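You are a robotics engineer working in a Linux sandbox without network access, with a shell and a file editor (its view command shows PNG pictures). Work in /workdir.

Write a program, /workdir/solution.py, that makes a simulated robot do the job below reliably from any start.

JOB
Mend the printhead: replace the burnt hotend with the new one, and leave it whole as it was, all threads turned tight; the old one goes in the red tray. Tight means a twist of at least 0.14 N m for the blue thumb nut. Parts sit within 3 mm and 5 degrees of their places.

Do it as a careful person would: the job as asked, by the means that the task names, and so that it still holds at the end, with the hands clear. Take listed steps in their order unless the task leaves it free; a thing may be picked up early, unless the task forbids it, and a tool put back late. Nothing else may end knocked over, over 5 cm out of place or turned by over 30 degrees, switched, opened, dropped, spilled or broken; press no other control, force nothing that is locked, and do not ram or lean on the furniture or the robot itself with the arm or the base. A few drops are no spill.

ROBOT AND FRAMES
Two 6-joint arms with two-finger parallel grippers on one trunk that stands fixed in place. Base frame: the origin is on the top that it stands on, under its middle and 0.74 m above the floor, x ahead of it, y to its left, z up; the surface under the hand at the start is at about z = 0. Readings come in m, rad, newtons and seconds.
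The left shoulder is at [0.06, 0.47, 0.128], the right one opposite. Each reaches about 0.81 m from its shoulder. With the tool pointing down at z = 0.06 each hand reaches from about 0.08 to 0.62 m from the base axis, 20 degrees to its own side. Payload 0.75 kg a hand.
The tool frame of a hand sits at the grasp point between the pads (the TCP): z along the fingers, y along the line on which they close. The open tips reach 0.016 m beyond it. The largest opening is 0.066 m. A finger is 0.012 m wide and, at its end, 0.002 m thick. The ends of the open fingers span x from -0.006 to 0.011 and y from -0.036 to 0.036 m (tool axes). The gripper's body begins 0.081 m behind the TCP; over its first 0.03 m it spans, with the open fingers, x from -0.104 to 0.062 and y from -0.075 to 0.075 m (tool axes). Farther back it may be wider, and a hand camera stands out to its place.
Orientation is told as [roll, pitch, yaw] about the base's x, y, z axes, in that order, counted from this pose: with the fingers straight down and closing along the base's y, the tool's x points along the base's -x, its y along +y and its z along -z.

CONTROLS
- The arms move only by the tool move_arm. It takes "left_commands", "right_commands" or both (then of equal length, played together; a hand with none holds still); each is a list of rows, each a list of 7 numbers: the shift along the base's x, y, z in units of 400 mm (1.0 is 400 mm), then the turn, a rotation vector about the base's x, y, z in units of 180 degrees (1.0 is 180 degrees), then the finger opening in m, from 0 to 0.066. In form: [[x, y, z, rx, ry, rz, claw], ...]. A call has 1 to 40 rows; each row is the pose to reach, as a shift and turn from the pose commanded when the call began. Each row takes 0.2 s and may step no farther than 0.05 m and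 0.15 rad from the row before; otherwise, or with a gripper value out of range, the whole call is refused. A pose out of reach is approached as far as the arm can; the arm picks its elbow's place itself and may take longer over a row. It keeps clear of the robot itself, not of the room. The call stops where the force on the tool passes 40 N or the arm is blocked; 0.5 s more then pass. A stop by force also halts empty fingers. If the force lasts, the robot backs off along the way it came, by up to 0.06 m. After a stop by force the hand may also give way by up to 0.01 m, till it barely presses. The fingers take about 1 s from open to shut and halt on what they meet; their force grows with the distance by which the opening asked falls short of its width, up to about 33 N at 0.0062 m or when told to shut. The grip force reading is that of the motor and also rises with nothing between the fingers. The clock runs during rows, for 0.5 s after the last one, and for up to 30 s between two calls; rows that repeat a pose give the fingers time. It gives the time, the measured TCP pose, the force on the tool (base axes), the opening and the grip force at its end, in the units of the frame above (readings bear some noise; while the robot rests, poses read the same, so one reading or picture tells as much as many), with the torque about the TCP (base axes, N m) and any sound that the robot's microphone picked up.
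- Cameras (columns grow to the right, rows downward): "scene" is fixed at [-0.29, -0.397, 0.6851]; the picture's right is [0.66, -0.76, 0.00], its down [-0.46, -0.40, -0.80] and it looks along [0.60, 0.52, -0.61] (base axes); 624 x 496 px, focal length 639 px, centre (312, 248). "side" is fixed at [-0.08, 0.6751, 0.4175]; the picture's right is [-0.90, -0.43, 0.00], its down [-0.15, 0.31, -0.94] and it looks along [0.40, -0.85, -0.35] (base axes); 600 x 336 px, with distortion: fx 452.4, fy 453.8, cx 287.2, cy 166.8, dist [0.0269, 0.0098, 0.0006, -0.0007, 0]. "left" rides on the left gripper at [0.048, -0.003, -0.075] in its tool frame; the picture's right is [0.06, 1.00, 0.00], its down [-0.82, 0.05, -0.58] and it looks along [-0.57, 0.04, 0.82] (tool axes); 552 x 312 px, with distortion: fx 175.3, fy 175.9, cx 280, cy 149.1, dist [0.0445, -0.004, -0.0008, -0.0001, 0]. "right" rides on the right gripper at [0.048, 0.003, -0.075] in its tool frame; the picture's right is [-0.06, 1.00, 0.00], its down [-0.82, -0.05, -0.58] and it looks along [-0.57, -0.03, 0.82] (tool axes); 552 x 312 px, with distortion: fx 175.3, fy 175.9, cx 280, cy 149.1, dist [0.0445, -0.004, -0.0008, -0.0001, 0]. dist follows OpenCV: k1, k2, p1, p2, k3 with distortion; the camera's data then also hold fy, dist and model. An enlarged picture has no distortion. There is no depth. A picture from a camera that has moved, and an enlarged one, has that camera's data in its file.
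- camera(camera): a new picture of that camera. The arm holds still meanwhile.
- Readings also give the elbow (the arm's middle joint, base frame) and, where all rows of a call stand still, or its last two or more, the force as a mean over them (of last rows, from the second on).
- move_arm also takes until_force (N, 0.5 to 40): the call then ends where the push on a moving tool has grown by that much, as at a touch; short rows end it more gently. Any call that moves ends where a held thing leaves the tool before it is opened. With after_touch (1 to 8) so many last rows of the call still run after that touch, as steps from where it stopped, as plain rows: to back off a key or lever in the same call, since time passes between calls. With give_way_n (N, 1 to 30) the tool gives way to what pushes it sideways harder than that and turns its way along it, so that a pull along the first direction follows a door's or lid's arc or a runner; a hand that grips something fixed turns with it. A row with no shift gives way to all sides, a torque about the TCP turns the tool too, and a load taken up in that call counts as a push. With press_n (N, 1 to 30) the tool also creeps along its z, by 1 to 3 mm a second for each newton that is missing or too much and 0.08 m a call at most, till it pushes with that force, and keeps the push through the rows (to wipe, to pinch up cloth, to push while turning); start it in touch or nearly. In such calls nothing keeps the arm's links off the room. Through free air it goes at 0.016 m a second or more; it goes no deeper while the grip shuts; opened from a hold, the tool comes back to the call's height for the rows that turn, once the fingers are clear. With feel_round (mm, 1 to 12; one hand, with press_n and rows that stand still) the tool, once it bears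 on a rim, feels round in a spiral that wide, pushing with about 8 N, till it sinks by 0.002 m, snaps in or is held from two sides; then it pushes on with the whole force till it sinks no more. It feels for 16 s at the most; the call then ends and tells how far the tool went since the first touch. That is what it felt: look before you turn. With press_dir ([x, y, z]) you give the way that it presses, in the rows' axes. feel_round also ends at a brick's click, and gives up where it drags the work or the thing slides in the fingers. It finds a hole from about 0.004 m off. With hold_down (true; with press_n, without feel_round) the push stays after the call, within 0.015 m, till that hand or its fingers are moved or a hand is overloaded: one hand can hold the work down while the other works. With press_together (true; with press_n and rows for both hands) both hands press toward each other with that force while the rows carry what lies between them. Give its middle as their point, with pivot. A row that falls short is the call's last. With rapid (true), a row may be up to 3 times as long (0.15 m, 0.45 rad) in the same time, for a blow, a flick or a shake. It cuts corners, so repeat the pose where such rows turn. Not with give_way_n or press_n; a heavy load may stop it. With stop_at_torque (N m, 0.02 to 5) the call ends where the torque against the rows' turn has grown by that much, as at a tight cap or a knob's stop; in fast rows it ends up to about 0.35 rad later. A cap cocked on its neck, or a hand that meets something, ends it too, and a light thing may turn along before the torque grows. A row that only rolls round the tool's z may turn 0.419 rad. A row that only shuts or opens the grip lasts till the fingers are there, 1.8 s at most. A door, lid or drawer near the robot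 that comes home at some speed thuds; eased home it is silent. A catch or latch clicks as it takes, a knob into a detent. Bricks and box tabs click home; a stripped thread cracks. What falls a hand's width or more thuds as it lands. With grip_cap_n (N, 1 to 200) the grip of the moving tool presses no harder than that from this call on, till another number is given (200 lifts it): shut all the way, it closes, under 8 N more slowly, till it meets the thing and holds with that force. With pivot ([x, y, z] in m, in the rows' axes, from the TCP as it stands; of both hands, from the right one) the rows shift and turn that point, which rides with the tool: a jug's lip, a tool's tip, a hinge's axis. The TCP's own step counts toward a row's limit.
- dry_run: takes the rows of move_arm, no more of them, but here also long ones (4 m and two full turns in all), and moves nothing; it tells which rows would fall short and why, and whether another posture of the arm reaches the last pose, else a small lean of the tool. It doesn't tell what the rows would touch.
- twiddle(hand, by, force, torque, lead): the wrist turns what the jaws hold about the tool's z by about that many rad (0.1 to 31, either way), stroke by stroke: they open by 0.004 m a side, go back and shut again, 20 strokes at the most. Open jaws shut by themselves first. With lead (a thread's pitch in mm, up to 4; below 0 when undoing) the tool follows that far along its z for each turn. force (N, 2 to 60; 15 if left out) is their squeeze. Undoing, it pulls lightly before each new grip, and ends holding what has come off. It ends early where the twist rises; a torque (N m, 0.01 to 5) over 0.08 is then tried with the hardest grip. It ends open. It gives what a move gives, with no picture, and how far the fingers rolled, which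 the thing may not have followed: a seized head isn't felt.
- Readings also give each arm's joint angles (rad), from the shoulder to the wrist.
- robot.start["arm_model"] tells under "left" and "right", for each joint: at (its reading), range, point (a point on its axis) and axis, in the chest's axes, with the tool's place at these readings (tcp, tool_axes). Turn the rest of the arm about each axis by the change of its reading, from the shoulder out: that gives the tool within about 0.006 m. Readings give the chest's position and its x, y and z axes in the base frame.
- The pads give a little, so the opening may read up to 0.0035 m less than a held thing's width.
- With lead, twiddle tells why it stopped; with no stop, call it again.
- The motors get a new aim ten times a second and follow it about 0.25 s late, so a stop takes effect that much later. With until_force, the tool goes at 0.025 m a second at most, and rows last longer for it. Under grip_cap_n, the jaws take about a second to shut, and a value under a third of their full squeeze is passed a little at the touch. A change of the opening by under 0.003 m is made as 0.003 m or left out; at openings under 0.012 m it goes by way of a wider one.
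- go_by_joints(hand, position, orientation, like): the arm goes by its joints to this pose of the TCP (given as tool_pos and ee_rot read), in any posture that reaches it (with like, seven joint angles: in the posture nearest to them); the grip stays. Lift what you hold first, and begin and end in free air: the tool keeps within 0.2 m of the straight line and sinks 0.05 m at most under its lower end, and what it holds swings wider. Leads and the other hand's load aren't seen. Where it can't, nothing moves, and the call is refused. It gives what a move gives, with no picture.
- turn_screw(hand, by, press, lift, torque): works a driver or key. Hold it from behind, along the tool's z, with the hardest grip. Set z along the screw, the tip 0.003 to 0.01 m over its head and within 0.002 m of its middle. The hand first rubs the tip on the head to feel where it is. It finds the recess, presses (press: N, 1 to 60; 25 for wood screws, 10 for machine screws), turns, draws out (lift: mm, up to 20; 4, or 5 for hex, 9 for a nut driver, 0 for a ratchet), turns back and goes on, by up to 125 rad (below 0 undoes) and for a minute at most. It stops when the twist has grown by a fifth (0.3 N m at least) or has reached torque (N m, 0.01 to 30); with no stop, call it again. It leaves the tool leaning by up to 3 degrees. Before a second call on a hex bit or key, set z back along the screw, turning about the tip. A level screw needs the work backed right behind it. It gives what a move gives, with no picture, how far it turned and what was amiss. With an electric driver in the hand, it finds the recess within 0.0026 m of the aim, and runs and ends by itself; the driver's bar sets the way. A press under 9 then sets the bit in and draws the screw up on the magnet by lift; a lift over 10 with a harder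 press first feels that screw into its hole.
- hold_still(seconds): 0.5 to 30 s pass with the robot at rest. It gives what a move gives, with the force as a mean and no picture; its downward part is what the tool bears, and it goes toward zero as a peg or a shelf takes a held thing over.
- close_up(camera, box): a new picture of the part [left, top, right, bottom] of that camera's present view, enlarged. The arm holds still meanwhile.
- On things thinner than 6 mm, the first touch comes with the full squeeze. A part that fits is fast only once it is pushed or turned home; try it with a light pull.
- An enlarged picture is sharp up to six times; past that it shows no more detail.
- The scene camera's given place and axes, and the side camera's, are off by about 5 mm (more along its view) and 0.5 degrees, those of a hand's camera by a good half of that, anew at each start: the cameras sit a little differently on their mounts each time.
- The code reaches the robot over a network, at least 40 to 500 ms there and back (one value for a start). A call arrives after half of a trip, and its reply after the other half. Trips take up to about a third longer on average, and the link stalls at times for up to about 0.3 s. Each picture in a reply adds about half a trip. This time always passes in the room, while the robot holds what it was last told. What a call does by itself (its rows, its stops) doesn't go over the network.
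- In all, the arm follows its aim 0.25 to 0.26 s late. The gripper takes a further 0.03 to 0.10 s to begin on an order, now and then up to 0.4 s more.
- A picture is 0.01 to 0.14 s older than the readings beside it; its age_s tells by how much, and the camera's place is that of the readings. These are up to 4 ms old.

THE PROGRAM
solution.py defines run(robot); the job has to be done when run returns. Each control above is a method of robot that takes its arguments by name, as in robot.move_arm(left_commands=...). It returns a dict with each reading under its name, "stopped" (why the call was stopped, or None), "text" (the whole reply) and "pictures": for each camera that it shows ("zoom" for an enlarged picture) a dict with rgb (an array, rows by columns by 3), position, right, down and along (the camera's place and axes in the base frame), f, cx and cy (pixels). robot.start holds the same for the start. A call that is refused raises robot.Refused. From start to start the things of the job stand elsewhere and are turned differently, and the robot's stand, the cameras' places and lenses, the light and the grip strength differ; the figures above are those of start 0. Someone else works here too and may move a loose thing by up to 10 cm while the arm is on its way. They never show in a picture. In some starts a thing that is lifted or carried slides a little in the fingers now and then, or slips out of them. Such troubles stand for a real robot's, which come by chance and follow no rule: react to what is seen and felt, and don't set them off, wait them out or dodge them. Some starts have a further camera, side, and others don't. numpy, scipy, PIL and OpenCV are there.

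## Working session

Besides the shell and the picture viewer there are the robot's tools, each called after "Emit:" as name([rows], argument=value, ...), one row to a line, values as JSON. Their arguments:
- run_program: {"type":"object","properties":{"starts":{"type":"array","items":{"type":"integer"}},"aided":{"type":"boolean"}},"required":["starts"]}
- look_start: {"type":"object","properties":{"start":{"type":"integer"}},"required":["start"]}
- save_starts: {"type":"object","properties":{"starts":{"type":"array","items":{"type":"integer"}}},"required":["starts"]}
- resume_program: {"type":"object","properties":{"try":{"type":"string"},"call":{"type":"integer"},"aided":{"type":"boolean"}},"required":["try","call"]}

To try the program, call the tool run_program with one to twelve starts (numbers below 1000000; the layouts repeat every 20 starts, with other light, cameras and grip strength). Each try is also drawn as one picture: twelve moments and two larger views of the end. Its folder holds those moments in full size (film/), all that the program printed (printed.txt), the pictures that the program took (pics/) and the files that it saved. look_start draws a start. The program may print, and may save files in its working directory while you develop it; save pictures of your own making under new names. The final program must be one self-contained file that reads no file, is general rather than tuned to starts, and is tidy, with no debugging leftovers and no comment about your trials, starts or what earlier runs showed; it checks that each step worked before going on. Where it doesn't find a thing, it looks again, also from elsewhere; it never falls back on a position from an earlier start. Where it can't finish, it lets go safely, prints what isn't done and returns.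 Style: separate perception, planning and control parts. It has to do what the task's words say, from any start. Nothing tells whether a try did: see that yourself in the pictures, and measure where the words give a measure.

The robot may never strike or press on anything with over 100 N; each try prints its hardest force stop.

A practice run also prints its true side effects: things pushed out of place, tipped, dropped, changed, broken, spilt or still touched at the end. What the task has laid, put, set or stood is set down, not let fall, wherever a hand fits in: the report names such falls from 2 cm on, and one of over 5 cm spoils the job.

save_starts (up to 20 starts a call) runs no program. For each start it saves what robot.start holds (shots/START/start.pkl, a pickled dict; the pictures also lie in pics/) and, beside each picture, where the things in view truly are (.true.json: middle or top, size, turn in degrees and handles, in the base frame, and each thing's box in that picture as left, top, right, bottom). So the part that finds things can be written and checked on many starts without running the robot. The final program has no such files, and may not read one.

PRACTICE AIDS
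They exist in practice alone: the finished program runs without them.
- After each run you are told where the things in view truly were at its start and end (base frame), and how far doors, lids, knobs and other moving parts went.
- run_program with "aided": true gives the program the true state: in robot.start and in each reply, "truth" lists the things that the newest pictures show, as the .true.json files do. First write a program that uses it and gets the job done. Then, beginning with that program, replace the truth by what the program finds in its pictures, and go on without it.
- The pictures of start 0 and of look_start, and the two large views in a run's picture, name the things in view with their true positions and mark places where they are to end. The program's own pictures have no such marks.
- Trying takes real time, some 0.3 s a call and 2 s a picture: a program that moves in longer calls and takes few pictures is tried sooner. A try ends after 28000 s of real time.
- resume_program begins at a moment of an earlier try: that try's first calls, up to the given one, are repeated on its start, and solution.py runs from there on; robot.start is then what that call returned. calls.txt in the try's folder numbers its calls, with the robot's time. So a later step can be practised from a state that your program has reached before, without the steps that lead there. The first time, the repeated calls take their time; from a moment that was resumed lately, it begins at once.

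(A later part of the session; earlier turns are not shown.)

```bash
cd /workdir; cat src/40*.py
```

```text
# ======================================================================================
# Perception, part 1: pictures, and fitting shapes to the edges in them
# ======================================================================================

def tones(rgb):
    """Two colour ratios and the brightness, as logarithms: their steps ignore the light."""
    level = np.log(np.asarray(rgb, np.float32) + 12)
    return np.stack([level[..., 0] - level[..., 1], level[..., 2] - level[..., 1],
                     0.5 * level.mean(axis=-1)], axis=-1)


PAINT_TONES = tones(list(PAINTS.values()))
EDGE_TONES = PAINT_TONES * [0.65, 0.65, 1]  # Shade and light from the other side dull a paint at its edge.
EDGE_YIELD = np.array([0.6 if name in ("burnt", "soot") else 1 for name in PAINTS])  # These mirror what is near.


class Picture:
    """A picture without lens distortion, and the place that was read for its camera."""

    def __init__(self, data):
        self.focal = np.array([data["f"], data.get("fy", data["f"])], float)
        self.centre = np.array([data["cx"], data["cy"]], float) - 0.5
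        self.rgb = np.ascontiguousarray(data["rgb"])
        self.size = np.array(self.rgb.shape[1::-1])
        self.corners = np.array([(0, 0), self.size - 1], float)
        if "dist" in data:
            lens = np.r_[np.c_[np.diag(self.focal), self.centre], [[0, 0, 1]]], np.array(data["dist"], float)
            maps = cv2.initUndistortRectifyMap(*lens, None, lens[0], self.rgb.shape[1::-1], cv2.CV_32FC1)
            self.rgb = cv2.remap(self.rgb, *maps, cv2.INTER_LINEAR, borderMode=cv2.BORDER_REPLICATE)
            self.corners = cv2.undistortPoints(self.corners[:, None], *lens, P=lens[0])[:, 0].clip(0, self.size - 1)
        axes = np.array([data["right"], data["down"], data["along"]]).T
        self.read_pose = pose(data["position"], Rotation.from_matrix(axes).as_matrix())
        self.smooth = cv2.GaussianBlur(self.rgb.astype(np.float32), (0, 0), 0.7)

    def project(self, camera, points):
        local = carry(inverse(camera), points)
        depth = np.maximum(local[..., 2:], 1e-4)
        return local[..., :2] / depth * self.focal + self.centre, depth[..., 0]

    def rays(self, camera, pixels):
        flat = (np.asarray(pixels, float) - self.centre) / self.focal
        local = np.concatenate([flat, np.ones_like(flat[..., :1])], axis=-1)
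        return local / np.linalg.norm(local, axis=-1, keepdims=True) @ camera[:3, :3].T

    def shows(self, pixels, margin=0.0):
        return np.all((pixels >= self.corners[0] + margin) & (pixels <= self.corners[1] - margin), axis=-1)

    def sample(self, pixels):
        pixels = pixels.astype(np.float32)
        return cv2.remap(self.smooth, pixels[..., 0], pixels[..., 1], cv2.INTER_LINEAR,
                         borderMode=cv2.BORDER_REPLICATE)


class View:
    """Pictures from one place of a camera; the blinds are bodies that only hide things from it."""

    def __init__(self, name, pictures, camera, blinds=()):
        self.name, self.pictures, self.pose, self.blinds = name, pictures, np.array(camera), list(blinds)

    @property
    def position(self):
        return self.pose[:3, 3].copy()


class Outline:
    """Points on the bodies' visible edges in one picture, and where the picture has them."""

    SPACING = 6.0
    CHOICES = 3

    def __init__(self, view, picture, bodies, others=()):
        self.view, self.picture, self.bodies = view, picture, bodies
        found = [self._along_edges(body, number, solid) for number, body in enumerate(bodies)
                 for solid in body.solids if solid.error < ROUGH]
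        self.local, self.owner, self.paint, self.error, self.pixels, self.normals = map(np.concatenate, zip(*found))
        self._keep_visible([*bodies, *others, *view.blinds])

    def __len__(self):
        return len(self.owner)

    def _along_edges(self, body, number, solid):
        camera = self.view.pose
        eye = carry(inverse(body.pose), self.view.position)
        ends = solid.corners[solid.edges]
        facing = np.einsum("efk,ek->ef", solid.edge_normals, eye - ends[:, 0]) > 0
        ends = ends[facing[:, 0] != facing[:, 1]]
        _, depth = self.picture.project(camera, carry(body.pose, ends))
        lengths = np.linalg.norm(ends[:, 1] - ends[:, 0], axis=1)
        counts = np.minimum(lengths * self.picture.focal[0] / np.maximum(depth.mean(axis=1), 0.05)
                            / self.SPACING, 300)
        total = np.r_[0, np.cumsum(counts)]
        marks = np.arange(0.5, total[-1])
        edge = np.searchsorted(total, marks) - 1
        span = ends[edge, 1] - ends[edge, 0]
        local = ends[edge, 0] + span * ((marks - total[edge]) / counts[edge])[:, None]
        pixels, depth = self.picture.project(camera, carry(body.pose, local))
        ahead, _ = self.picture.project(camera, carry(body.pose, local + 1e-3 * span))
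        normals = (ahead - pixels)[:, ::-1] * [1, -1]
        normals /= np.linalg.norm(normals, axis=1, keepdims=True) + 1e-12
        keep = self.picture.shows(pixels, 4) & (depth > 0.02)
        labels = (np.full(keep.sum(), value) for value in (number, solid.paint, solid.error))
        return local[keep], *labels, pixels[keep], normals[keep]

    def _keep_visible(self, scene):
        """Keeps the points that nothing hides and that part two paints of some contrast."""
        eye = self.view.position
        offsets = np.array([0, -0.5, 0.5, -2.0, 2.0])[:, None, None] * self.normals
        rays = self.picture.rays(self.view.pose, (self.pixels + offsets).reshape(-1, 2))
        ranges, paints, _ = (values.reshape(5, -1) for values in cast(scene, eye, rays))
        self.ranges = np.linalg.norm(self.points() - eye, axis=1)
        self.sides = paints[1:3].T
        contrast = np.linalg.norm(PAINT_TONES[paints[2]] - PAINT_TONES[paints[1]], axis=1)
        by_robot = (paints == PAINT["robot"]).any(axis=0) & (self.paint != PAINT["robot"])
        keep = ((ranges[0] > self.ranges - 0.3 * MM) & (contrast > 0.2) & ~by_robot
                & (paints[1] == paints[3]) & (paints[2] == paints[4])
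                & (paints[1:3] == self.paint).any(axis=0) & (paints != PAINT["nothing"]).all(axis=0))
        for name in ("local", "owner", "paint", "error", "pixels", "normals", "sides", "ranges"):
            setattr(self, name, getattr(self, name)[keep])

    def points(self):
        frames = np.array([body.pose for body in self.bodies])[self.owner]
        return np.einsum("nij,nj->ni", frames[:, :3, :3], self.local) + frames[:, :3, 3]

    def belongs_to(self, bodies):
        return np.array([body in bodies for body in self.bodies])[self.owner]

    def _rate(self, before, after):
        """Up to 1: how well the tones on both sides of each point fit its two paints.

        Where these differ in colour, that is enough, since a shadow may undo the step in brightness.
        """
        first, second = np.moveaxis(EDGE_TONES[self.sides], 1, 0)[:, :, None]
        step, wanted = after - before, second - first
        colourful = np.linalg.norm(wanted[..., :2], axis=-1) > 0.3
        agreement = np.maximum(self._agreement(step, wanted),
                               self._agreement(step[..., :2], wanted[..., :2]) * colourful)
        off_colour = sum(np.minimum(self._off_colour(seen, own), self._off_colour(seen, (first + second) / 2))
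                         for seen, own in ((before, first), (after, second)))
        return np.tanh(1.5 * agreement - 3 * off_colour)

    @staticmethod
    def _agreement(step, wanted):
        size = np.linalg.norm(wanted, axis=-1) + 1e-6
        along = (step * wanted).sum(axis=-1) / size
        across = np.sqrt(np.maximum((step ** 2).sum(axis=-1) - along ** 2, 0))
        return (along - 0.3 * across) / np.minimum(size, 0.5)

    @staticmethod
    def _off_colour(seen, wanted):
        """How far a colour is from all that shade and gloss can make of a paint."""
        seen, wanted = seen[..., :2], wanted[..., :2]
        share = np.clip((seen * wanted).sum(axis=-1) / ((wanted ** 2).sum(axis=-1) + 1e-6), 0.5, 1.6)
        return np.maximum(np.linalg.norm(seen - share[..., None] * wanted, axis=-1) - 0.2, 0)

    def rate_turns(self, turns):
        """How well the outline fits if the camera is in truth turned by each of the turns."""
        camera = self.view.pose
        local = np.einsum("ni,kij->nkj", self.picture.rays(camera, self.pixels), turns @ camera[:3, :3])
        pixels = local[..., :2] / local[..., 2:] * self.picture.focal + self.picture.centre
        before, after = (tones(self.picture.sample(pixels + k * self.normals[:, None])) for k in (-2.5, 2.5))
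        return (np.maximum(self._rate(before, after), 0) * self.picture.shows(pixels, 3)).sum(axis=0)

    def scan(self, reach):
        """Rates each offset across each edge by how well its colours fit the two paints."""
        self.offsets = np.arange(-reach, reach + 1)
        steps = np.arange(-reach - 2, reach + 3)[None, :, None]
        line = self.pixels[:, None] + steps * self.normals[:, None]
        tangent = self.normals[:, None, ::-1] * [1, -1]
        colours = sum(self.picture.sample(line + k * tangent) for k in (-1.2, 0, 1.2)) / 3
        seen = tones(colours)
        before, after = (seen[:, :-4] + seen[:, 1:-3]) / 2, (seen[:, 3:-1] + seen[:, 4:]) / 2
        self.rating = self._rate(before, after)
        self.rating[~self.picture.shows(line[:, 2:-2], 1)] = 0
        self.slope = np.linalg.norm(colours[:, 3:-1] - colours[:, 1:-3], axis=-1)

    def pick_candidates(self):
        """The few best edges on each scan line, to a fraction of a pixel."""
        left, here, right = self.slope[:, :-2], self.slope[:, 1:-1], self.slope[:, 2:]
        peak = (here > left) & (here >= right) & (self.rating[:, 1:-1] > 0.3)
        merit = np.where(peak, self.rating[:, 1:-1], 0)
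        exact = self.offsets[1:-1] + 0.5 * (right - left) / np.maximum(2 * here - left - right, 1e-6)
        best = np.argsort(-merit, axis=1)[:, :self.CHOICES]
        self.merit = np.take_along_axis(merit, best, axis=1)
        self.found = np.where(self.merit > 0, np.take_along_axis(exact, best, axis=1), 1e4)

    def noise(self):
        """The misfit in pixels that a good match has, from picture and shape together."""
        return np.hypot(0.5, self.error * self.picture.focal[0] / self.ranges)

    def misfit(self, tolerance=0.0):
        """Each point's distance from its likeliest edge, and the weight that this deserves."""
        pixels, _ = self.picture.project(self.view.pose, self.points())
        gaps = self.found - ((pixels - self.pixels) * self.normals).sum(axis=1)[:, None]
        width = np.maximum(tolerance, 1.5 * self.noise())[:, None]
        trust = self.merit / (1 + (gaps / width) ** 2) ** 2
        rows, choice = np.arange(len(gaps)), trust.argmax(axis=1)
        return gaps[rows, choice], trust[rows, choice]

    def on_edge(self):
        return np.abs(self.misfit()[0]) < 2 * self.noise() + 0.5 * MM * self.picture.focal[0] / self.ranges

    def effect(self, pivot):
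        """How fast each point crosses its edge in the picture as it shifts, or turns about pivot."""
        points = self.points()
        local = carry(inverse(self.view.pose), points)
        flat = self.normals * self.picture.focal / local[:, 2:]
        depthwise = -(flat * local[:, :2]).sum(axis=1) / local[:, 2]
        gradient = np.c_[flat, depthwise] @ self.view.pose[:3, :3].T
        return np.c_[gradient, np.cross(points - pivot, gradient)]


class Fit:
    """Moves views and bodies until the bodies' edges lie on those in the pictures.

    free tells what may move, and by how much; riders tells which bodies move along with it.
    """

    REDUNDANCY = 6.0

    def __init__(self, views, bodies, free, riders=()):
        self.views, self.bodies, self.free, self.riders = views, list(bodies), free, dict(riders)
        self.travel, self.outlines = {}, []

    def run(self, reaches):
        """reaches: how far from the expected edges to search in each round, in metres."""
        for reach in reaches:
            self._trace(reach)
            for share in (0.6, 0.4, 0.25, 0.15, 0.1):
                self._improve(share)
        return self

    def search(self, view, spread):
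        """Turns a camera to where its first picture fits best, for a start far off."""
        riders = self.riders.get(view, [])
        outline = Outline(view, view.pictures[0], [body for body in self.bodies if body not in riders], riders)
        if len(outline):
            grid = list(itertools.product(np.linspace(-spread, spread, 15), repeat=3))
            turns = Rotation.from_rotvec(grid).as_matrix()
            ratings = np.concatenate([outline.rate_turns(part) for part in np.array_split(turns, 8)])
            self._move(view, np.r_[0, 0, 0, grid[ratings.argmax()]])
        return self

    def _trace(self, reach):
        self.outlines = list(filter(len, (Outline(view, picture, self.bodies)
                                          for view in self.views for picture in view.pictures)))
        for outline in self.outlines:
            pixels = reach * outline.picture.focal[0] / np.median(outline.ranges)
            outline.scan(int(np.clip(pixels, 3, 80)))
            outline.pick_candidates()

    def _improve(self, share):
        """One robust Gauss-Newton step."""
        limits = np.concatenate(list(self.free.values()))
        normal = np.diag(1 / np.maximum(limits, 1e-8) ** 2)
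        pull = -normal @ np.concatenate([self.travel.setdefault(thing, np.zeros(6)) for thing in self.free])
        for outline in self.outlines:
            gaps, trust = outline.misfit(share * outline.offsets[-1])
            rows = np.zeros((len(gaps), len(limits)))
            for k, thing in enumerate(self.free):
                moved = outline.belongs_to([thing, *self.riders.get(thing, ())]) * 1.0 - (thing is outline.view)
                if moved.any():
                    rows[:, 6 * k:6 * k + 6] = outline.effect(thing.position) * moved[:, None]
            weight = trust / outline.noise() ** 2 / self.REDUNDANCY
            normal += rows.T @ (rows * weight[:, None])
            pull += rows.T @ (weight * gaps)
        for thing, step in zip(self.free, np.linalg.solve(normal, pull).reshape(-1, 6)):
            self.travel[thing] += step
            self._move(thing, step)

    def _move(self, thing, step):
        motion = nudged(pose(thing.position), step) @ pose(-thing.position)
        for moved in {thing, *self.riders.get(thing, ())}:
            moved.pose = motion @ moved.pose

    def support(self, bodies, view=None):
        """How many of these bodies' edge points lie on a real edge, and how many of them should."""
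        good = total = 0
        for outline in self.outlines:
            if view in (None, outline.view):
                mine = outline.belongs_to(bodies)
                good += np.sum(mine & outline.on_edge())
                total += EDGE_YIELD[outline.paint[mine]].sum()
        return int(good), int(total)

    def confirms(self, bodies, share=0.45):
        return Match(*self.support(bodies), None).holds(share)


class Match(namedtuple("Match", "good total pose")):
    """A fitted pose, with how many of its edge points lie on real edges."""

    @property
    def merit(self):
        return self.good - 0.45 * self.total

    def holds(self, share=0.45):
        return self.good >= max(12, share * self.total)


class Evidence:
    """For each pixel, how much better each paint explains it than a known scene does."""

    STRIDE = 2
    SPREAD = np.array([0.16, 0.16, 0.28])

    def __init__(self, view, scene):
        self.view, self.picture = view, view.pictures[0]
        colours = self.picture.smooth[::self.STRIDE, ::self.STRIDE]
        self.pixels = np.indices(colours.shape[:2])[::-1].transpose(1, 2, 0) * self.STRIDE
        rays = self.picture.rays(view.pose, self.pixels.reshape(-1, 2))
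        self.ranges, paints, _ = (values.reshape(colours.shape[:2])
                                  for values in cast([*scene, *view.blinds], view.position, rays))
        board = colours[paints == PAINT["board"]]
        if len(board) > 200:
            colours = colours * (PAINTS["board"] / np.median(board, axis=0))
        offsets = (tones(colours) - PAINT_TONES[:, None, None]) / (self.SPREAD * self._leeway())
        self.match = np.exp(-0.5 * (offsets ** 2).sum(axis=-1))
        known = np.take_along_axis(self.match, paints[None], axis=0)
        self.gain = (self.match - np.maximum(known, 0.25)) * ~np.isin(paints, (PAINT["robot"], PAINT["nothing"]))

    @staticmethod
    def _leeway():
        """Strong colours vary more with the light than greys do."""
        strength = np.linalg.norm(PAINT_TONES[:, :2], axis=1)
        return (1 + strength[:, None] * [1, 1, 0.3])[:, None, None]

    def patches(self, paint, most, radius):
        """The rays to the largest unexplained patches of a paint that a ball of that radius could hold."""
        mask = cv2.morphologyEx((self.gain[PAINT[paint]] > 0.1).astype(np.uint8), cv2.MORPH_CLOSE, np.ones((2, 2)))
        _, _, stats, middles = cv2.connectedComponentsWithStats(mask)
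        areas, middles = stats[1:, cv2.CC_STAT_AREA], middles[1:]
        ranges = self.ranges[tuple(middles.astype(int).T[::-1])]
        greatest = 3 * np.pi * (radius / ranges * self.picture.focal[0] / self.STRIDE) ** 2
        largest = [k for k in np.argsort(-areas) if 5 <= areas[k] <= greatest[k]][:most]
        return self.picture.rays(self.view.pose, middles[largest] * self.STRIDE)

    def rate(self, bodies, middle, radius, shifts, paint="nothing"):
        """For each shift, the area (m^2) that bodies would explain within radius of middle.

        What is left of the paint round about counts against them.
        """
        eye, across = self.view.position, np.linspace(-radius, radius, 25)
        axes = swing(Z, middle - eye)[:, :2]
        rays = middle - eye + np.array(list(itertools.product(across, across))) @ axes.T
        rays /= np.linalg.norm(rays, axis=1, keepdims=True)
        ranges, paints, owners = cast(bodies, eye, rays)
        hit = owners >= 0
        ranges[~hit], paints[~hit] = np.linalg.norm(middle - eye), PAINT[paint]
        pixels, _ = self.picture.project(self.view.pose, eye + rays * ranges[:, None] + shifts[:, None])
        column, row = np.moveaxis(np.clip(pixels, 0, self.picture.size - 1).astype(int) // self.STRIDE, -1, 0)
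        gain = self.gain[paints, row, column] * self.picture.shows(pixels)
        explained = gain * (hit & (ranges < self.ranges[row, column] + 5 * MM))
        left_over = np.maximum(gain, 0) * ~hit * (paint != "nothing")
        return (explained - 0.5 * left_over).sum(axis=1) * (across[1] - across[0]) ** 2
```

```bash
cd /workdir; cat src/50*.py
```

```text
# ======================================================================================
# Perception, part 2: what is believed about the bench, and looks that renew it
# ======================================================================================

class Trouble(Exception):
    """Something is not as it was expected."""


IN_BRACKETS = slack(0.5, 0.5, 0, 0)
RESTING = slack(3, 6, 0, 0)
LEANING = slack(3, 6, 1.5, 2.5)
PROPPED = slack(3, 6, 2, 12)
BUILT_IN = slack(0.7, 1, 2, 0.7)
IN_HAND = slack(1.5, 4)
SLIDING = slack(0.3, 3, 2.5)
FIXED_CAMERA = slack(0.4, 0.04)
SEATED = 1.5 * MM


def lattice(reach, step):
    """Level shifts on a square grid."""
    across = np.arange(-reach, reach + step / 2, step)
    return np.array([(x, y, 0) for x in across for y in across])


class Bench:
    """The bodies in the room, starting from the printhead whole on its board."""

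    def __init__(self, frame):
        self.table = Body("table", TABLE, pose())
        self.board = Body("board", BOARD, frame)
        self.stand = Body("printhead", STAND, frame)
        self.leaflet = Body("leaflet", LEAFLET_ROOM, frame)
        self.trunk = Body("trunk", TRUNK, pose())
        self.cover = Part("fan cover", COVER, frame, COVER_SEAT)
        self.burnt = Part("burnt hotend", BURNT_HOTEND, frame, HOTEND_SEAT)
        self.new = Part("new hotend", NEW_HOTEND, frame, HOTEND_SEAT)
        self.nuts = [Part("thumb nut", NUT, frame, seat) for seat in NUT_SEATS]
        self.tray = Part("tray", TRAY, frame)
        self.parts = [self.tray, self.cover, self.new, self.burnt, *self.nuts]
        self.built_in = [self.burnt, self.cover, *self.nuts]
        self.loose, self.tight = [], []

    @property
    def kit(self):
        return [self.board, self.stand, *self.built_in]

    @property
    def bodies(self):
        return [self.table, self.trunk, self.leaflet, *self.kit, *self.loose]

    def remove(self, part):
        for group in (self.built_in, self.loose, self.tight):
            if part in group:
                group.remove(part)

    def seat(self, part):
        return self.stand.pose @ part.seat

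    def rise(self, part):
        """How far a part is above its seat."""
        return (part.pose - self.seat(part))[2, 3]

    def off_centre(self, part):
        """How far a part is beside the axis of its seat."""
        return np.linalg.norm((part.pose - self.seat(part))[:2, 3])

    def seated(self, part):
        return part in self.built_in and self.rise(part) < SEATED

    def in_tray(self, part):
        inside = np.abs(carry(inverse(self.tray.pose), part.position)) < TRAY_INSIDE
        return part in self.loose and self.tray in self.loose and inside.all()

    def height_under(self, points):
        above = np.r_[points[:, :2].mean(axis=0), 100.0]
        rays = (points - above) / np.linalg.norm(points - above, axis=1, keepdims=True)
        return above[2] + rays[:, 2] * cast([self.table, *self.kit, *self.loose], above, rays)[0]

    def grounds(self, eye, ray, lift):
        """The points of surfaces over which a ray passes at the height lift."""
        heights = np.arange(0, 0.12, 2 * MM)
        points = eye + ray * ((heights + lift - eye[2]) / ray[2])[:, None]
        points[:, 2] = self.height_under(points)
        return points[np.abs(points[:, 2] - heights) < 1.01 * MM]


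class Eyes:
    """The cameras. Each look corrects the bench, and the belief in where the hand is."""

    def __init__(self, robot, hands):
        self.robot, self.hands = robot, hands
        self.lenses = {name: Picture(data) for name, data in robot.start["pictures"].items()}
        self.scene_camera = self.lenses["scene"].read_pose
        self.bench, self.refuted = None, []

    def shoot(self, view):
        view.pictures.append(Picture(self.robot.camera(camera=view.name)["pictures"][view.name]))
        return view

    def enlarge(self, view, point, radius):
        """Adds a close-up of the ball of that radius round the point."""
        lens = self.lenses[view.name]
        middle, depth = lens.project(view.pose, point)
        height = np.clip(lens.focal[1] * radius / depth, lens.size[1] / 12, lens.size[1] / 2 - 1)
        half = height * lens.size / lens.size[1]
        middle = np.clip(middle, half, lens.size - half)
        box = [int(value) for value in np.r_[middle - half, middle + half]]
        view.pictures.append(Picture(self.robot.close_up(camera=view.name, box=box)["pictures"]["zoom"]))
        return view

    def scene_view(self):
        blinds = [body for hand in self.hands for body in (*hand.shape(), *hand.load)]
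        return View("scene", [], self.scene_camera, blinds)

    def hand_view(self, hand):
        return View(hand.side, [], hand.tool @ hand.mount, [*hand.partner.shape(), hand.shape()[0]])

    def survey(self):
        """Finds the printhead on its board, and thereby where the scene camera truly is."""
        view = self.shoot(self.scene_view())
        for frame in self._guess_benches(view):
            bench = Bench(frame)
            seen = View("scene", view.pictures[:1], view.pose, [*view.blinds, bench.trunk])
            fit = Fit([seen], [bench.table, *bench.kit], {seen: slack(5, 0.6), bench.board: slack(20, 8, 0, 0)},
                      {bench.board: [*bench.kit, bench.leaflet]}).run([0.02, 0.012, 0.006, 0.003])
            if fit.confirms([bench.board], share=0.4):
                self.enlarge(seen, bench.cover.position - Z * 0.03, 0.08)
                fit.free[bench.stand], fit.riders[bench.stand] = IN_BRACKETS, bench.built_in
                if fit.run([0.004, 0.002]).confirms([bench.stand], share=0.45):
                    self.bench, self.scene_camera = bench, seen.pose
                    return bench
        raise Trouble("the printhead is not in sight")

    def resurvey(self):
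        """Follows the board and the printhead, in case they were pushed."""
        bench = self.bench
        view = self.enlarge(self.shoot(self.scene_view()), bench.stand.position + Z * 0.04, 0.09)
        Fit([view], bench.bodies, {bench.board: slack(3, 1, 0, 0), bench.stand: slack(3, 3, 0.3, 0.5)},
            {bench.stand: bench.built_in}).run([0.012, 0.006, 0.003, 0.002])

    @staticmethod
    def _guess_benches(view):
        """Likely frames of the stand under each orange patch, the best first."""
        evidence = Evidence(view, [Body("table", TABLE, pose()), Body("trunk", TRUNK, pose())])
        shifts, guesses = lattice(0.02, 0.004), []
        for ray in evidence.patches("orange", 5, 0.06):
            top = view.position + ray * (BOARD_THICKNESS + COVER_SEAT[2, 3] + 0.01 - view.position[2]) / ray[2]
            for yaw in np.arange(0, 360, 10) * DEG:
                bench = Bench(pose((*top[:2], BOARD_THICKNESS), turn(Z * yaw)))
                ratings = (evidence.rate(bench.kit, top - Z * 0.04, 0.08, shifts)
                           + 0.2 * evidence.rate([bench.table, *bench.kit], top - Z * 0.04, 0.25, shifts))
                guesses.append((ratings.max(), shifted(bench.board.pose, shifts[ratings.argmax()])))
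        return [frame for _, frame in sorted(guesses, key=lambda guess: -guess[0])[:8]]

    def _match(self, part, guesses, leeway, views, scene, reaches=(0.004, 0.0025, 0.0015)):
        """Fits the part alone, from each guess, to views whose places are known; tells the best."""
        others = [body for body in scene if body is not part]
        views = [View(view.name, view.pictures, view.pose, [*view.blinds, *others]) for view in views]
        matches = []
        for guess in guesses:
            body = part.at(guess)
            fit = Fit(views, [body], {body: leeway}).run(reaches)
            matches.append(Match(*fit.support([body]), body.pose))
        return max(matches, key=lambda match: match.merit)

    def still_there(self, part):
        """False if the scene camera should see a part where it is believed, and does not."""
        view = self.enlarge(self.scene_view(), part.position, part.radius)
        leeway = BUILT_IN if part in self.bench.built_in else RESTING
        match = self._match(part, [part.pose], leeway, [view], self.bench.bodies, (0.005, 0.002))
        if match.holds():
            part.pose = match.pose
        return match.holds() or match.total < 20

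    def find_seated(self, part):
        """Seeks a part at its seat and just above, and puts it among the built-in ones."""
        bench = self.bench
        if part.seat is None or any(other.seat is part.seat for other in bench.built_in):
            return False
        view = self.enlarge(self.scene_view(), bench.seat(part)[:3, 3], part.radius + 0.01)
        guesses = [shifted(bench.seat(part), Z * rise * MM) for rise in (0, 4, 8)]
        match = self._match(part, guesses, BUILT_IN, [view], bench.bodies)
        if match.holds(0.68):
            part.pose = match.pose
            bench.built_in.append(part)
        return part in bench.built_in

    def find(self, part, view):
        """Seeks a part all over a view's first picture and puts it among the loose ones."""
        bodies = self.bench.bodies
        evidence = Evidence(view, bodies)
        groups = [self._guess_poses(part, evidence, ray) for ray in evidence.patches(part.kind.paint, 10, part.radius)]
        for guesses in sorted(filter(None, groups), key=lambda group: -group[0][0])[:4]:
            frames = [frame for _, frame in guesses]
            close = self.enlarge(View(view.name, [], view.pose, view.blinds), frames[0][:3, 3], 1.5 * part.radius)
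            for leeway, share in ((RESTING, 0.5), (PROPPED, 0.6)):
                match = self._match(part, frames, leeway, [close], bodies, (0.008, 0.004, 0.002))
                frame = self._right_way_round(part, match.pose, [close], bodies)
                if match.holds(share) and not any(within(frame, other, slack(3, 8)) for other in self.refuted):
                    part.pose = max(frame, spun(frame, np.pi), key=lambda option: option[:3, 1] @ part.pose[:3, 1])
                    self.bench.loose.append(part)
                    return True
        return False

    def find_again(self, hand, part):
        """Seeks a loose part, from where the hand is, after it did not show where it was believed."""
        self.bench.remove(part)
        self.refuted += [part.pose, spun(part.pose, np.pi)]
        self.find(part, self.shoot(self.hand_view(hand)))

    def _guess_poses(self, part, evidence, ray):
        """The likeliest poses of a part that shows in this ray, with their ratings."""
        shifts, guesses = lattice(0.8 * part.radius, 0.08 * part.radius), []
        for rest in part.kind.rests:
            lift = part.resting(rest, np.zeros(3))[2, 3]
            yaws = [0] if part.stands_round(rest) else np.arange(0, 360, 15) * DEG
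            found = []
            for ground, yaw in itertools.product(self.bench.grounds(evidence.view.position, ray, lift), yaws):
                frame = pose(ground + Z * lift, turn(Z * yaw) @ rest)
                ratings = evidence.rate([part.at(frame)], frame[:3, 3], part.radius, shifts, part.kind.paint)
                found.append((ratings.max(), shifted(frame, shifts[ratings.argmax()])))
            guesses += sorted(found, key=lambda guess: -guess[0])[:3]
        return sorted((guess for guess in guesses if guess[0] > 0), key=lambda guess: -guess[0])

    def calibrate(self, hand):
        """Finds where the camera sits on the hand, from its picture of the fingertips."""
        view = self.enlarge(self.hand_view(hand), carry(hand.tool, Z * FINGERTIP / 2), 0.026)
        fingers = view.blinds.pop()
        ground = Body("ground", [block((-900, 900), (-900, 900), (100, 110), "board", error=ROUGH)], hand.tool)
        fit = Fit([view], [fingers, ground], {view: slack(3, 0.3)}).run([0.008, 0.004, 0.002, 0.001])
        if not fit.confirms([fingers], share=0.6):
            raise Trouble("the hand's camera does not show its fingertips")
        hand.mount, hand.calibrated = inverse(hand.tool) @ view.pose, True

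    def look(self, hand, part=None, leeway=IN_HAND):
        """Measures where the hand is, and a part that may be off by the leeway.

        Raises Trouble if the bench or the part does not show where it was believed.
        """
        bench, near, far = self.bench, self.shoot(self.hand_view(hand)), self.scene_view()
        fingers = near.blinds.pop()
        far.blinds = [*hand.partner.shape(), *hand.shape()[1:]]
        before = {body: body.pose for body in (*bench.bodies, fingers, *hand.load)}
        shift, tilt = hand.doubt()
        fit = Fit([near], before, {near: slack(shift, tilt)}, {near: [fingers, *hand.load], bench.stand: bench.built_in})
        if part in bench.loose:
            fit.free[part] = leeway
        if tilt > 1.2:
            fit.search(near, tilt * 2.3 * DEG).run([0.012])
        fit.run([0.006])
        if part:
            self.enlarge(near, part.position, part.radius + 0.012)
            fit.views.append(self.enlarge(far, part.position, 0.05))
            if part is hand.held:
                seen_twice = len(Outline(far, far.pictures[0], [part], set(before) - {part})) > 15
                leeway = leeway if seen_twice else SLIDING
                part.pose = self._find_in_fingers(hand, fit.views, before, leeway)
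            elif part in bench.loose:
                part.pose = self._right_way_round(part, part.pose, fit.views, before)
            fit.free.update({far: FIXED_CAMERA, bench.stand: IN_BRACKETS, part: leeway})
        fit.run([0.004, 0.0025, 0.0015])
        good, total = fit.support(bench.bodies, near)
        if good < 0.3 * total - 10:
            for body, frame in before.items():
                body.pose = frame
            hand.seen_at = None
            raise Trouble("the bench does not look as expected")
        seen = part is None or fit.confirms([part])
        hand.correct(near.pose @ inverse(hand.mount), part is hand.held and seen)
        if not seen:
            part.pose = before[part]
            raise Trouble(f"the {part.name} is not where it was expected")

    def _right_way_round(self, part, frame, views, scene):
        kept, turned = (self._match(part, [guess], RESTING, views, scene) for guess in (frame, part.end_for_end(frame)))
        return turned.pose if turned.merit > kept.merit + 5 else frame

    def _find_in_fingers(self, hand, views, scene, leeway):
        """The pose of a held part, which may have slid down between the pads or swung round them."""
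        part, closing, pads = hand.held, hand.tool[:3, 1], carry(hand.tool, PADS)
        slides = [unit(closing * closing[2] - Z) * depth * MM for depth in (0, 5, 10)]
        shifts = [*slides, *(s * part.axis * 5 * MM for s in BOTH)]
        best = self._match(part, [shifted(part.pose, shift) for shift in shifts], leeway, views, scene)
        if not best.holds(0.55):
            guesses = [shifted(turned_about(part.pose, pads, closing * angle), slide)
                       for angle in np.arange(-90, 91, 15) * DEG for slide in slides]
            best = self._match(part, [best.pose, *guesses], slack(4, 10), views, scene, (0.007, 0.004, 0.0025, 0.0015))
        return best.pose
```

```bash
cd /workdir; cat src/60*.py src/70*.py
```

```text
# ======================================================================================
# Planning: which hand takes a part how, where it goes, and the way there
# ======================================================================================

Stance = namedtuple("Stance", "cost frame")
Transfer = namedtuple("Transfer", "cost hand tool opening width", defaults=[None] * 4)

CRUISING_HEIGHT = 0.135
GREATEST_LEAN = 70 * DEG
FLATTEST_VIEW = 86 * DEG
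JOINT_MARGINS = np.array([0.05, 0.15, 0.15, 0.15, 0.15, 0.15])
YAWS = np.arange(0, 360, 30) * DEG

# Ways for open fingers to come round a part: a cost, the room that each leaves, and the angle
# by which they turn the part as they close. Only a round part on its side is taken askew.
Approach = namedtuple("Approach", "cost room skew")
JAW_ROOM = 7 * MM
APPROACHES = [Approach(0, JAW_ROOM, 0), Approach(1, 4 * MM, 0),
              *(Approach(skew / 15, JAW_ROOM + 0.3 * skew * MM, s * skew * DEG) for skew in (15, 30) for s in BOTH)]


def opening_for(width, room=JAW_ROOM):
    return min(width + 2 * room, FULL_OPENING)


class Planner:
    """A place is a pair: what it costs, and a pose of the part."""

    def __init__(self, bench, hands, scene_eye):
        self.bench, self.hands, self.scene_eye = bench, hands, scene_eye
        self.failed = []

    @staticmethod
    def _awkwardness(hand, tool, grace=0):
        """The cost of a lean and of a flat view from the hand's camera."""
        lean, view = np.arccos(np.clip([-tool[2, 2], -tool[2, :3] @ hand.mount[:3, 2]], -1, 1))
        if max(lean - GREATEST_LEAN, view - FLATTEST_VIEW) > grace * 10 * DEG:
            return np.inf
        return (lean / (45 * DEG)) ** 2 + 0.5 * (view / (45 * DEG)) ** 2

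    @staticmethod
    def strain(hand, tool, grace=0):
        """The cost of a posture near the arm's limits, from the tool's pose up to the way out."""
        chain, cost = hand.chain, 0.0
        for rise in (0, max(CRUISING_HEIGHT + 0.04 - tool[2, 3], 0.05)):
            joints = chain.posture(shifted(tool, Z * rise))
            if joints is None:
                return np.inf
            points = chain.lay_out(joints)[1]
            stretch = np.linalg.norm(points[4] - points[1]) / chain.span
            margin = (chain.margins(joints - hand.offsets) / JOINT_MARGINS).min()
            if stretch > 0.975 + 0.008 * grace or margin < 1 - 0.4 * grace or joints[4] < 0.35 - 0.07 * grace:
                return np.inf
            cost += (max(stretch - 0.8, 0) / 0.15) ** 2 + max(0.8 - joints[4], 0) + 0.2 * max(3 - margin, 0)
            cost += 0.02 * abs(joints[5])
        return cost

    def room(self, hand, joints, openings, ignored):
        """How much more room the arm has than it needs."""
        fingers, gripper, forearm, _, pedestal = hand.shape(joints, openings)
        things = [body for body in self.bench.bodies if body not in ignored]
        robot = [self.bench.trunk, pedestal, *hand.partner.shape(hand.partner.parking)]
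        return min(gap([fingers], things) - 1.5 * MM, gap([gripper, forearm], things) - 8 * MM,
                   gap([fingers, gripper, forearm], robot) - 22 * MM)

    def _hindrance(self, hand, part, frame, tool, openings, grace):
        """The cost of a tight spot, of an arm that hides the part, and of a pose that has failed before."""
        joints = hand.chain.posture(tool)
        room = self.room(hand, joints, openings, [part])
        if room < -3 * MM * grace:
            return np.inf
        rays = part.at(frame).skin[::8] - self.scene_eye
        ranges = np.linalg.norm(rays, axis=1)
        hidden = cast(hand.shape(joints, openings[:1]), self.scene_eye, rays / ranges[:, None])[0] < ranges
        failures = sum(within(tool, other, slack(15, 20)) for other in self.failed)
        return 0.5 * max(1 - room / (8 * MM), 0) + max(-room / MM, 0) + 0.8 * hidden.mean() + 2 * failures

    def stance(self, hand, part, hold, openings, places, ceiling=np.inf, grace=0):
        """The best of the places for a hand that holds the part so and moves between the openings.

        With a grace of 1, it may go a little nearer to all limits than a plan may.
        """
        options = []
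        for bias, place in places:
            for frame in part.alike(place):
                tool = frame @ inverse(hold)
                options.append((bias + self._awkwardness(hand, tool, grace), frame, tool))
        best = Stance(ceiling, None)
        for cost, frame, tool in sorted(options, key=lambda option: option[0]):
            if cost >= best.cost:
                break
            cost += self.strain(hand, tool, grace)
            if cost < best.cost:
                cost += self._hindrance(hand, part, frame, tool, openings, grace)
                best = min(best, Stance(cost, frame), key=lambda stance: stance.cost)
        return best if best.frame is not None else Stance(np.inf, None)

    def place_for_load(self, hand, places):
        """The best pose among the places for what a hand holds, or None."""
        openings = hand.width, opening_for(hand.width)
        frames = (self.stance(hand, hand.held, hand.grasp, openings, places, grace=grace).frame for grace in (0, 1))
        return next((frame for frame in frames if frame is not None), None)

    def transfer(self, part, origin, places, in_line=False, approaches=APPROACHES, puts=None, grace=0):
        """The best way to take a part at origin so that it can be put at one of the places.

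        in_line asks for the part's axis along the tool's. puts keeps the costs of putting,
        for further calls with the same places.
        """
        puts, options = {} if puts is None else puts, []
        ends = [[(bias, frame) for bias, place in end for frame in part.alike(place)[:2]] for end in ([(0, origin)], places)]
        for hand, hold in itertools.product(self.hands, [hold for hold in part.holds if not (in_line and hold.pitch)]):
            unhold = inverse(hold.pose)
            take, put = (min((bias + self._awkwardness(hand, frame @ unhold, grace) for bias, frame in end),
                             default=np.inf) for end in ends)
            options += [(take + put + hold.grip.cost + approach.cost, hand, hold, approach)
                        for approach in approaches if part.lies_round(origin) or not approach.skew]
        best = Transfer(np.inf)
        for floor, hand, hold, approach in sorted(options, key=lambda option: option[0]):
            if floor >= best.cost:
                break
            grip, way = hold.grip, (hand, hold)
            shut, opening = grip.width - 2 * MM, opening_for(grip.width, approach.room)
            start = [(grip.cost + approach.cost, turned_about(origin, (origin @ grip.frame)[:3, 3], Z * approach.skew))]
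            take = self.stance(hand, part, hold.pose, (shut, opening), start, best.cost - puts.get(way, 0), grace)
            if take.frame is not None:
                if way not in puts:
                    puts[way] = self.stance(hand, part, hold.pose, (shut, opening_for(grip.width)), places).cost
                if take.cost + puts[way] < best.cost:
                    best = Transfer(take.cost + puts[way], hand, take.frame @ inverse(hold.pose), opening, grip.width)
        return best

    def free_places(self, part, rest, most=8):
        """Places for a part to lie in that way: on the board or before it, clear of all else and in sight."""
        bench, board = self.bench, self.bench.board
        rotations = [board.pose[:3, :3] @ turn(Z * yaw) @ rest for yaw in (YAWS[:1] if part.stands_round(rest) else YAWS)]
        others = [body for body in bench.bodies if body not in (part, board, bench.table)]
        blocking = [*others, Body("fittings", [*BOARD[1:], *BOARD_EDGES], board.pose)]
        spots = []
        for x, y in itertools.product(np.arange(BOARD_X[0] - 90, BOARD_X[1], 12), np.arange(*BOARD_Y, 12)):
            before_board = x < BOARD_X[0]
            ground = carry(board.pose, np.array([x, y, 0]) * MM - Z * BOARD_THICKNESS * before_board)
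            sight = ground - self.scene_eye
            cost = np.linalg.norm((ground - 0.3 * part.position - 0.7 * bench.stand.position)[:2]) / 0.15
            cost += 0.3 * before_board + (cast(others, self.scene_eye, unit(sight)[None])[0][0] < np.linalg.norm(sight))
            if bench.new in bench.loose and part is not bench.new:
                cost += max(1 - np.linalg.norm(ground - bench.new.position) / 0.15, 0) * 2
            if min(body.distance([ground + Z * 4 * MM]) for body in blocking) > 0.02:
                spots += [(cost, ground, 0.022), (cost + 1, ground, 0.012)]
        chosen, grounds = [], []
        for cost, ground, room in sorted(spots, key=lambda spot: spot[0]):
            if len(grounds) < most and all(np.linalg.norm(ground - other) > 0.06 for other in grounds):
                frames = [part.resting(rotation, ground) for rotation in rotations]
                free = [(cost, frame) for frame in frames if gap([part.at(frame)], blocking) > room]
                chosen, grounds = chosen + free, grounds + [ground] * bool(free)
        return chosen

    def tray_places(self, part):
        floor = self.bench.tray.position + Z * TRAY_FLOOR
        return [(0, part.resting(turn(Z * yaw) @ LYING, floor)) for yaw in YAWS]

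    def stopovers(self, part, rank, goals, in_line):
        """Free places for a part in one of its rests, dearer the worse it goes on to a handier one or a goal."""
        onward = (self.free_places(part, part.kind.rests[rank - 1]), False) if rank else (goals, in_line)
        puts = {}
        return [(cost + min(2 * self.transfer(part, frame, *onward, APPROACHES[:1], puts).cost, 50), frame)
                for cost, frame in self.free_places(part, part.kind.rests[rank], most=16)]

    def lookouts(self, hand):
        """Poses from which the hand's camera looks straight down on its half of the bench."""
        poses = []
        for x, side_ways in ((0.28, 0.10), (0.22, 0.33), (0.36, 0.30)):
            tools = [pose(X * x + hand.outward * side_ways + Z * 0.24,
                          turn(Z * yaw) @ swing(FINGERS_DOWN @ hand.mount[:3, 2], -Z) @ FINGERS_DOWN) for yaw in YAWS]
            cost, tool = min(((self.strain(hand, tool), tool) for tool in tools), key=lambda option: option[0])
            poses += [tool] * int(cost < np.inf and self._passes(hand, hand.chain.posture(tool)))
        return poses

    def route(self, hand, target):
        """The joints' way to a pose: straight up, across above all things, and straight down."""
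        start = hand.joints + hand.offsets
        for height, vias in itertools.product(CRUISING_HEIGHT + np.array([0, 0.04]), ([], [hand.home])):
            up, over = (shifted(tool, Z * max(height - hand.bottom(tool), 0)) for tool in (hand.tool, target))
            rise, above = hand.chain.line(start, up), hand.chain.posture(over)
            if rise is None or above is None:
                continue
            across = [joints for a, b in zip([rise[-1], *vias], [*vias, above]) for joints in hand.chain.sweep(a, b)]
            descent = hand.chain.line(above, target)
            if descent is not None and all(self._passes(hand, joints) for joints in across[::2]):
                return [*rise, *across, *descent]
        raise Trouble("there is no free way for the arm")

    def _passes(self, hand, joints):
        tool = hand.chain.forward(joints)
        return hand.bottom(tool) > CRUISING_HEIGHT - 0.012 and self.room(hand, joints, (hand.width,), []) > 0


# ======================================================================================
# Control, part 1: one arm
# ======================================================================================

class Hand:
    """One arm with its gripper. Poses given to it and by it are the true ones.

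    A joint sags below its aim, and sticks until the aim leads it by a dead band; the sag is
    learnt from each free move. Its reading is off by an offset that each look measures anew.
    """

    DEAD_BAND = np.array([4.5, 9.5, 5, 1, 1, 3]) * 1e-3
    SCATTER = np.array([1.5, 3, 3.5, 2.5, 3, 3]) * 1e-3

    def __init__(self, robot, side):
        self.robot, self.side, self.partner = robot, side, None
        self.chain = Chain(robot.start, side)
        self.offsets, self.seen_at = np.zeros(6), None
        self.sag = np.array([0, 15, 9, 0, 0, 0]) * 1e-3
        self.held = self.grasp = None
        self.opening, self.idle_torques = FULL_OPENING, []
        self.read(robot.start)
        self.aim, self.aim_known = self.joints.copy(), False
        self.mount, self.calibrated = inverse(self.tool) @ Picture(robot.start["pictures"][side]).read_pose, False
        self.roll_sign = -np.sign(self.chain.axes[5] @ self.chain.tool[:3, 2])
        self.outward = Y * np.sign(self.chain.points[0, 1])
        self.parking, self.home = (self.chain.posture(pose(X * 0.22 + self.outward * side_ways + Z * 0.25, FINGERS_DOWN))
                                   for side_ways in (0.40, 0.15))

    def read(self, reply):
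        side = self.side
        angles = np.array(reply[f"{side}_joint angles"])[Chain.MOVING]
        tool, jacobian = self.chain.jacobian(angles)
        self.joints = angles + np.linalg.pinv(jacobian[:3]) @ (reply[f"{side}_tool_pos"] - tool[:3, 3])
        self.width = reply[f"{side}_width"]
        self.torque = -tool[:3, 2] @ reply[f"{side}_torque"]
        if self.held:
            self.held.pose = self.tool @ self.grasp

    @property
    def tool(self):
        return self.chain.forward(self.joints + self.offsets)

    @property
    def load(self):
        return [self.held] if self.held else []

    @property
    def holds_in_line(self):
        return angle_between(self.grasp[:3, 2], -Z) < 8 * DEG

    def shape(self, joints=None, openings=()):
        """Fingers, gripper, forearm, upper arm and pedestal, as they are now unless told otherwise."""
        tool, points, _ = self.chain.lay_out(self.joints + self.offsets if joints is None else joints)
        fingers = finger_shape(*np.round(openings or [self.width], 4))
        return [Body("fingers", fingers, tool), Body("gripper", GRIPPER, tool),
                *(Body("arm", ARM_LINK, pose(points[a], swing(Z, points[b] - points[a]))) for a, b in ((4, 2), (2, 1))),
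                Body("pedestal", PEDESTAL, pose(points[0] * [1, 1, 0]))]

    def bottom(self, tool):
        """The height of the lowest point of the hand and its load at that pose."""
        motion = tool @ inverse(self.tool)
        return min(body.at(motion @ body.pose).bottom for body in (*self.shape()[:2], *self.load))

    def doubt(self):
        """How far off the believed pose may be, in mm and degrees."""
        if self.seen_at is None:
            return 12, 3
        moved = np.linalg.norm((self.joints - self.seen_at)[:5])
        return min(1 + 8 * moved, 12), min(0.4 + 2 * moved, 3)

    def correct(self, tool, load_seen):
        """Takes in where a look found the tool, and what it holds."""
        self.offsets = self.chain.solve(tool, self.joints + self.offsets) - self.joints
        self.seen_at = self.joints.copy()
        if self.held:
            self.grasp = self.held.squared(inverse(tool) @ self.held.pose) if load_seen else self.grasp
            self.held.pose = tool @ self.grasp

    def take(self, part):
        """Notes that the fingers have closed on a part, and so have brought it to their middle."""
        grasp = part.squared(inverse(self.tool) @ part.pose)
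        self.held, self.grasp = part, shifted(grasp, -Y * grasp[1, 3])
        part.pose = self.tool @ self.grasp

    def order(self, control, **arguments):
        try:
            reply = getattr(self.robot, control)(**arguments)
        except self.robot.Refused as refusal:
            raise Trouble(f"the robot refused a move: {refusal}") from refusal
        self.read(reply)
        self.partner.read(reply)
        return reply

    def play(self, aims, **options):
        """Runs through the aims; raises Trouble if the arm ends early."""
        for first in range(0, len(aims), 40):
            start = self.chain.forward(self.aim)
            steps = [step_between(start, self.chain.forward(aim)) for aim in aims[first:first + 40]]
            rows = [[*map(float, step[:3] / 0.4), *map(float, step[3:] / np.pi), float(self.opening)] for step in steps]
            reply = self.order("move_arm", **{f"{self.side}_commands": rows}, **options)
            self.aim = np.array(aims[first:first + 40][-1])
            if reply["stopped"] or any("out of reach" in key for key in reply):
                for hand in (self, self.partner) if reply["stopped"] else (self,):
                    hand.aim, hand.aim_known = hand.joints.copy(), False
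                raise Trouble(f"the arm stopped: {reply['stopped'] or 'out of reach'}")

    def jump(self, target):
        """Goes through free air by the joints, which also makes the aim known exactly."""
        aim = self.chain.solve(target, self.joints + self.offsets) - self.offsets - self.sag
        command = self.chain.forward(aim)
        angles = Rotation.from_matrix(command[:3, :3] @ FINGERS_DOWN).as_euler("xyz")
        self.order("go_by_joints", hand=self.side, position=command[:3, 3].tolist(), orientation=angles.tolist(),
                   like=np.insert(aim, 2, 0).tolist())
        self.aim, self.aim_known = aim, True

    def follow(self, path, free=True):
        """Leads the joints along a path. A free move is one in which the hand touches nothing."""
        path = np.array([self.joints + self.offsets, *path]) - self.offsets
        ways = np.clip(np.diff(path, axis=0) / 0.0005, -1, 1)
        self.play(path - self.sag + self.DEAD_BAND * np.r_[ways[:1], ways])
        if free and self.aim_known:
            crept = np.abs(self.joints - path[0]) > 0.003
            way = np.where(np.abs(ways[-1]) == 1, ways[-1], np.sign(self.joints - path[0]) * crept)
            self.sag += 0.7 * np.abs(way) * (self.joints - self.aim + self.DEAD_BAND * way - self.sag)

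    def move(self, *targets, stride=0.02, free=True):
        """Goes through the targets in straight lines."""
        path = [self.joints + self.offsets]
        for target in targets:
            line = self.chain.line(path[-1], target, stride)
            if line is None:
                raise Trouble("a pose is out of reach")
            path += line
        self.follow(path[1:], free)

    def steer(self, target, tolerance, tries=8):
        """Closes in on a near target, moving only those joints that are likely to help."""
        for _ in range(tries):
            tool, jacobian = self.chain.jacobian(self.joints + self.offsets)
            error, effect = step_between(tool, target) / tolerance, jacobian / tolerance[:, None]
            if np.abs(error).max() < 1:
                return
            options = []
            for chosen in map(np.array, itertools.product((0, 1), repeat=6)):
                used = effect * chosen
                change = np.linalg.solve(used.T @ used + np.eye(6) / 0.02 ** 2, used.T @ error)
                cost = np.sum((effect @ change - error) ** 2) + np.sum((used * self.SCATTER) ** 2) / 2
                options.append((cost if chosen.any() else np.inf, change))
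            self.follow([self.joints + self.offsets + min(options, key=lambda option: option[0])[1]])

    @property
    def roll(self):
        """The last joint's aim, counted anticlockwise as seen from behind the tool."""
        return self.aim[5] * self.roll_sign

    def roll_to(self, angle, stride=0.4):
        """Turns the tool about what its pads hold, with the three light joints of the wrist."""
        tool, jacobian = self.chain.jacobian(self.aim)
        sway = np.linalg.pinv(tool[:3, :2].T @ jacobian[:3, 3:5])
        pivot = self.grasp[:3, 3] if self.held else PADS
        aims = []
        for roll in np.linspace(self.roll, angle, int(abs(angle - self.roll) / stride) + 2)[1:]:
            back = pivot - turn(Z * (self.roll - roll)) @ pivot
            aims.append(np.r_[self.aim[:3], self.aim[3:5] + sway @ back[:2], roll * self.roll_sign])
        self.play(aims)
        if self.opening > 0 and len(aims) > 2:
            self.idle_torques.append(abs(self.torque))

    @property
    def twist(self):
        """The torque that resists a clockwise roll, less the joint's own friction."""
        return self.torque - np.mean(self.idle_torques)

    def open(self, opening):
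        self.held = self.grasp = None
        self.opening = opening
        self.play([self.aim])

    def shut(self, force):
        self.opening = 0.0
        self.play([self.aim], grip_cap_n=force)
```

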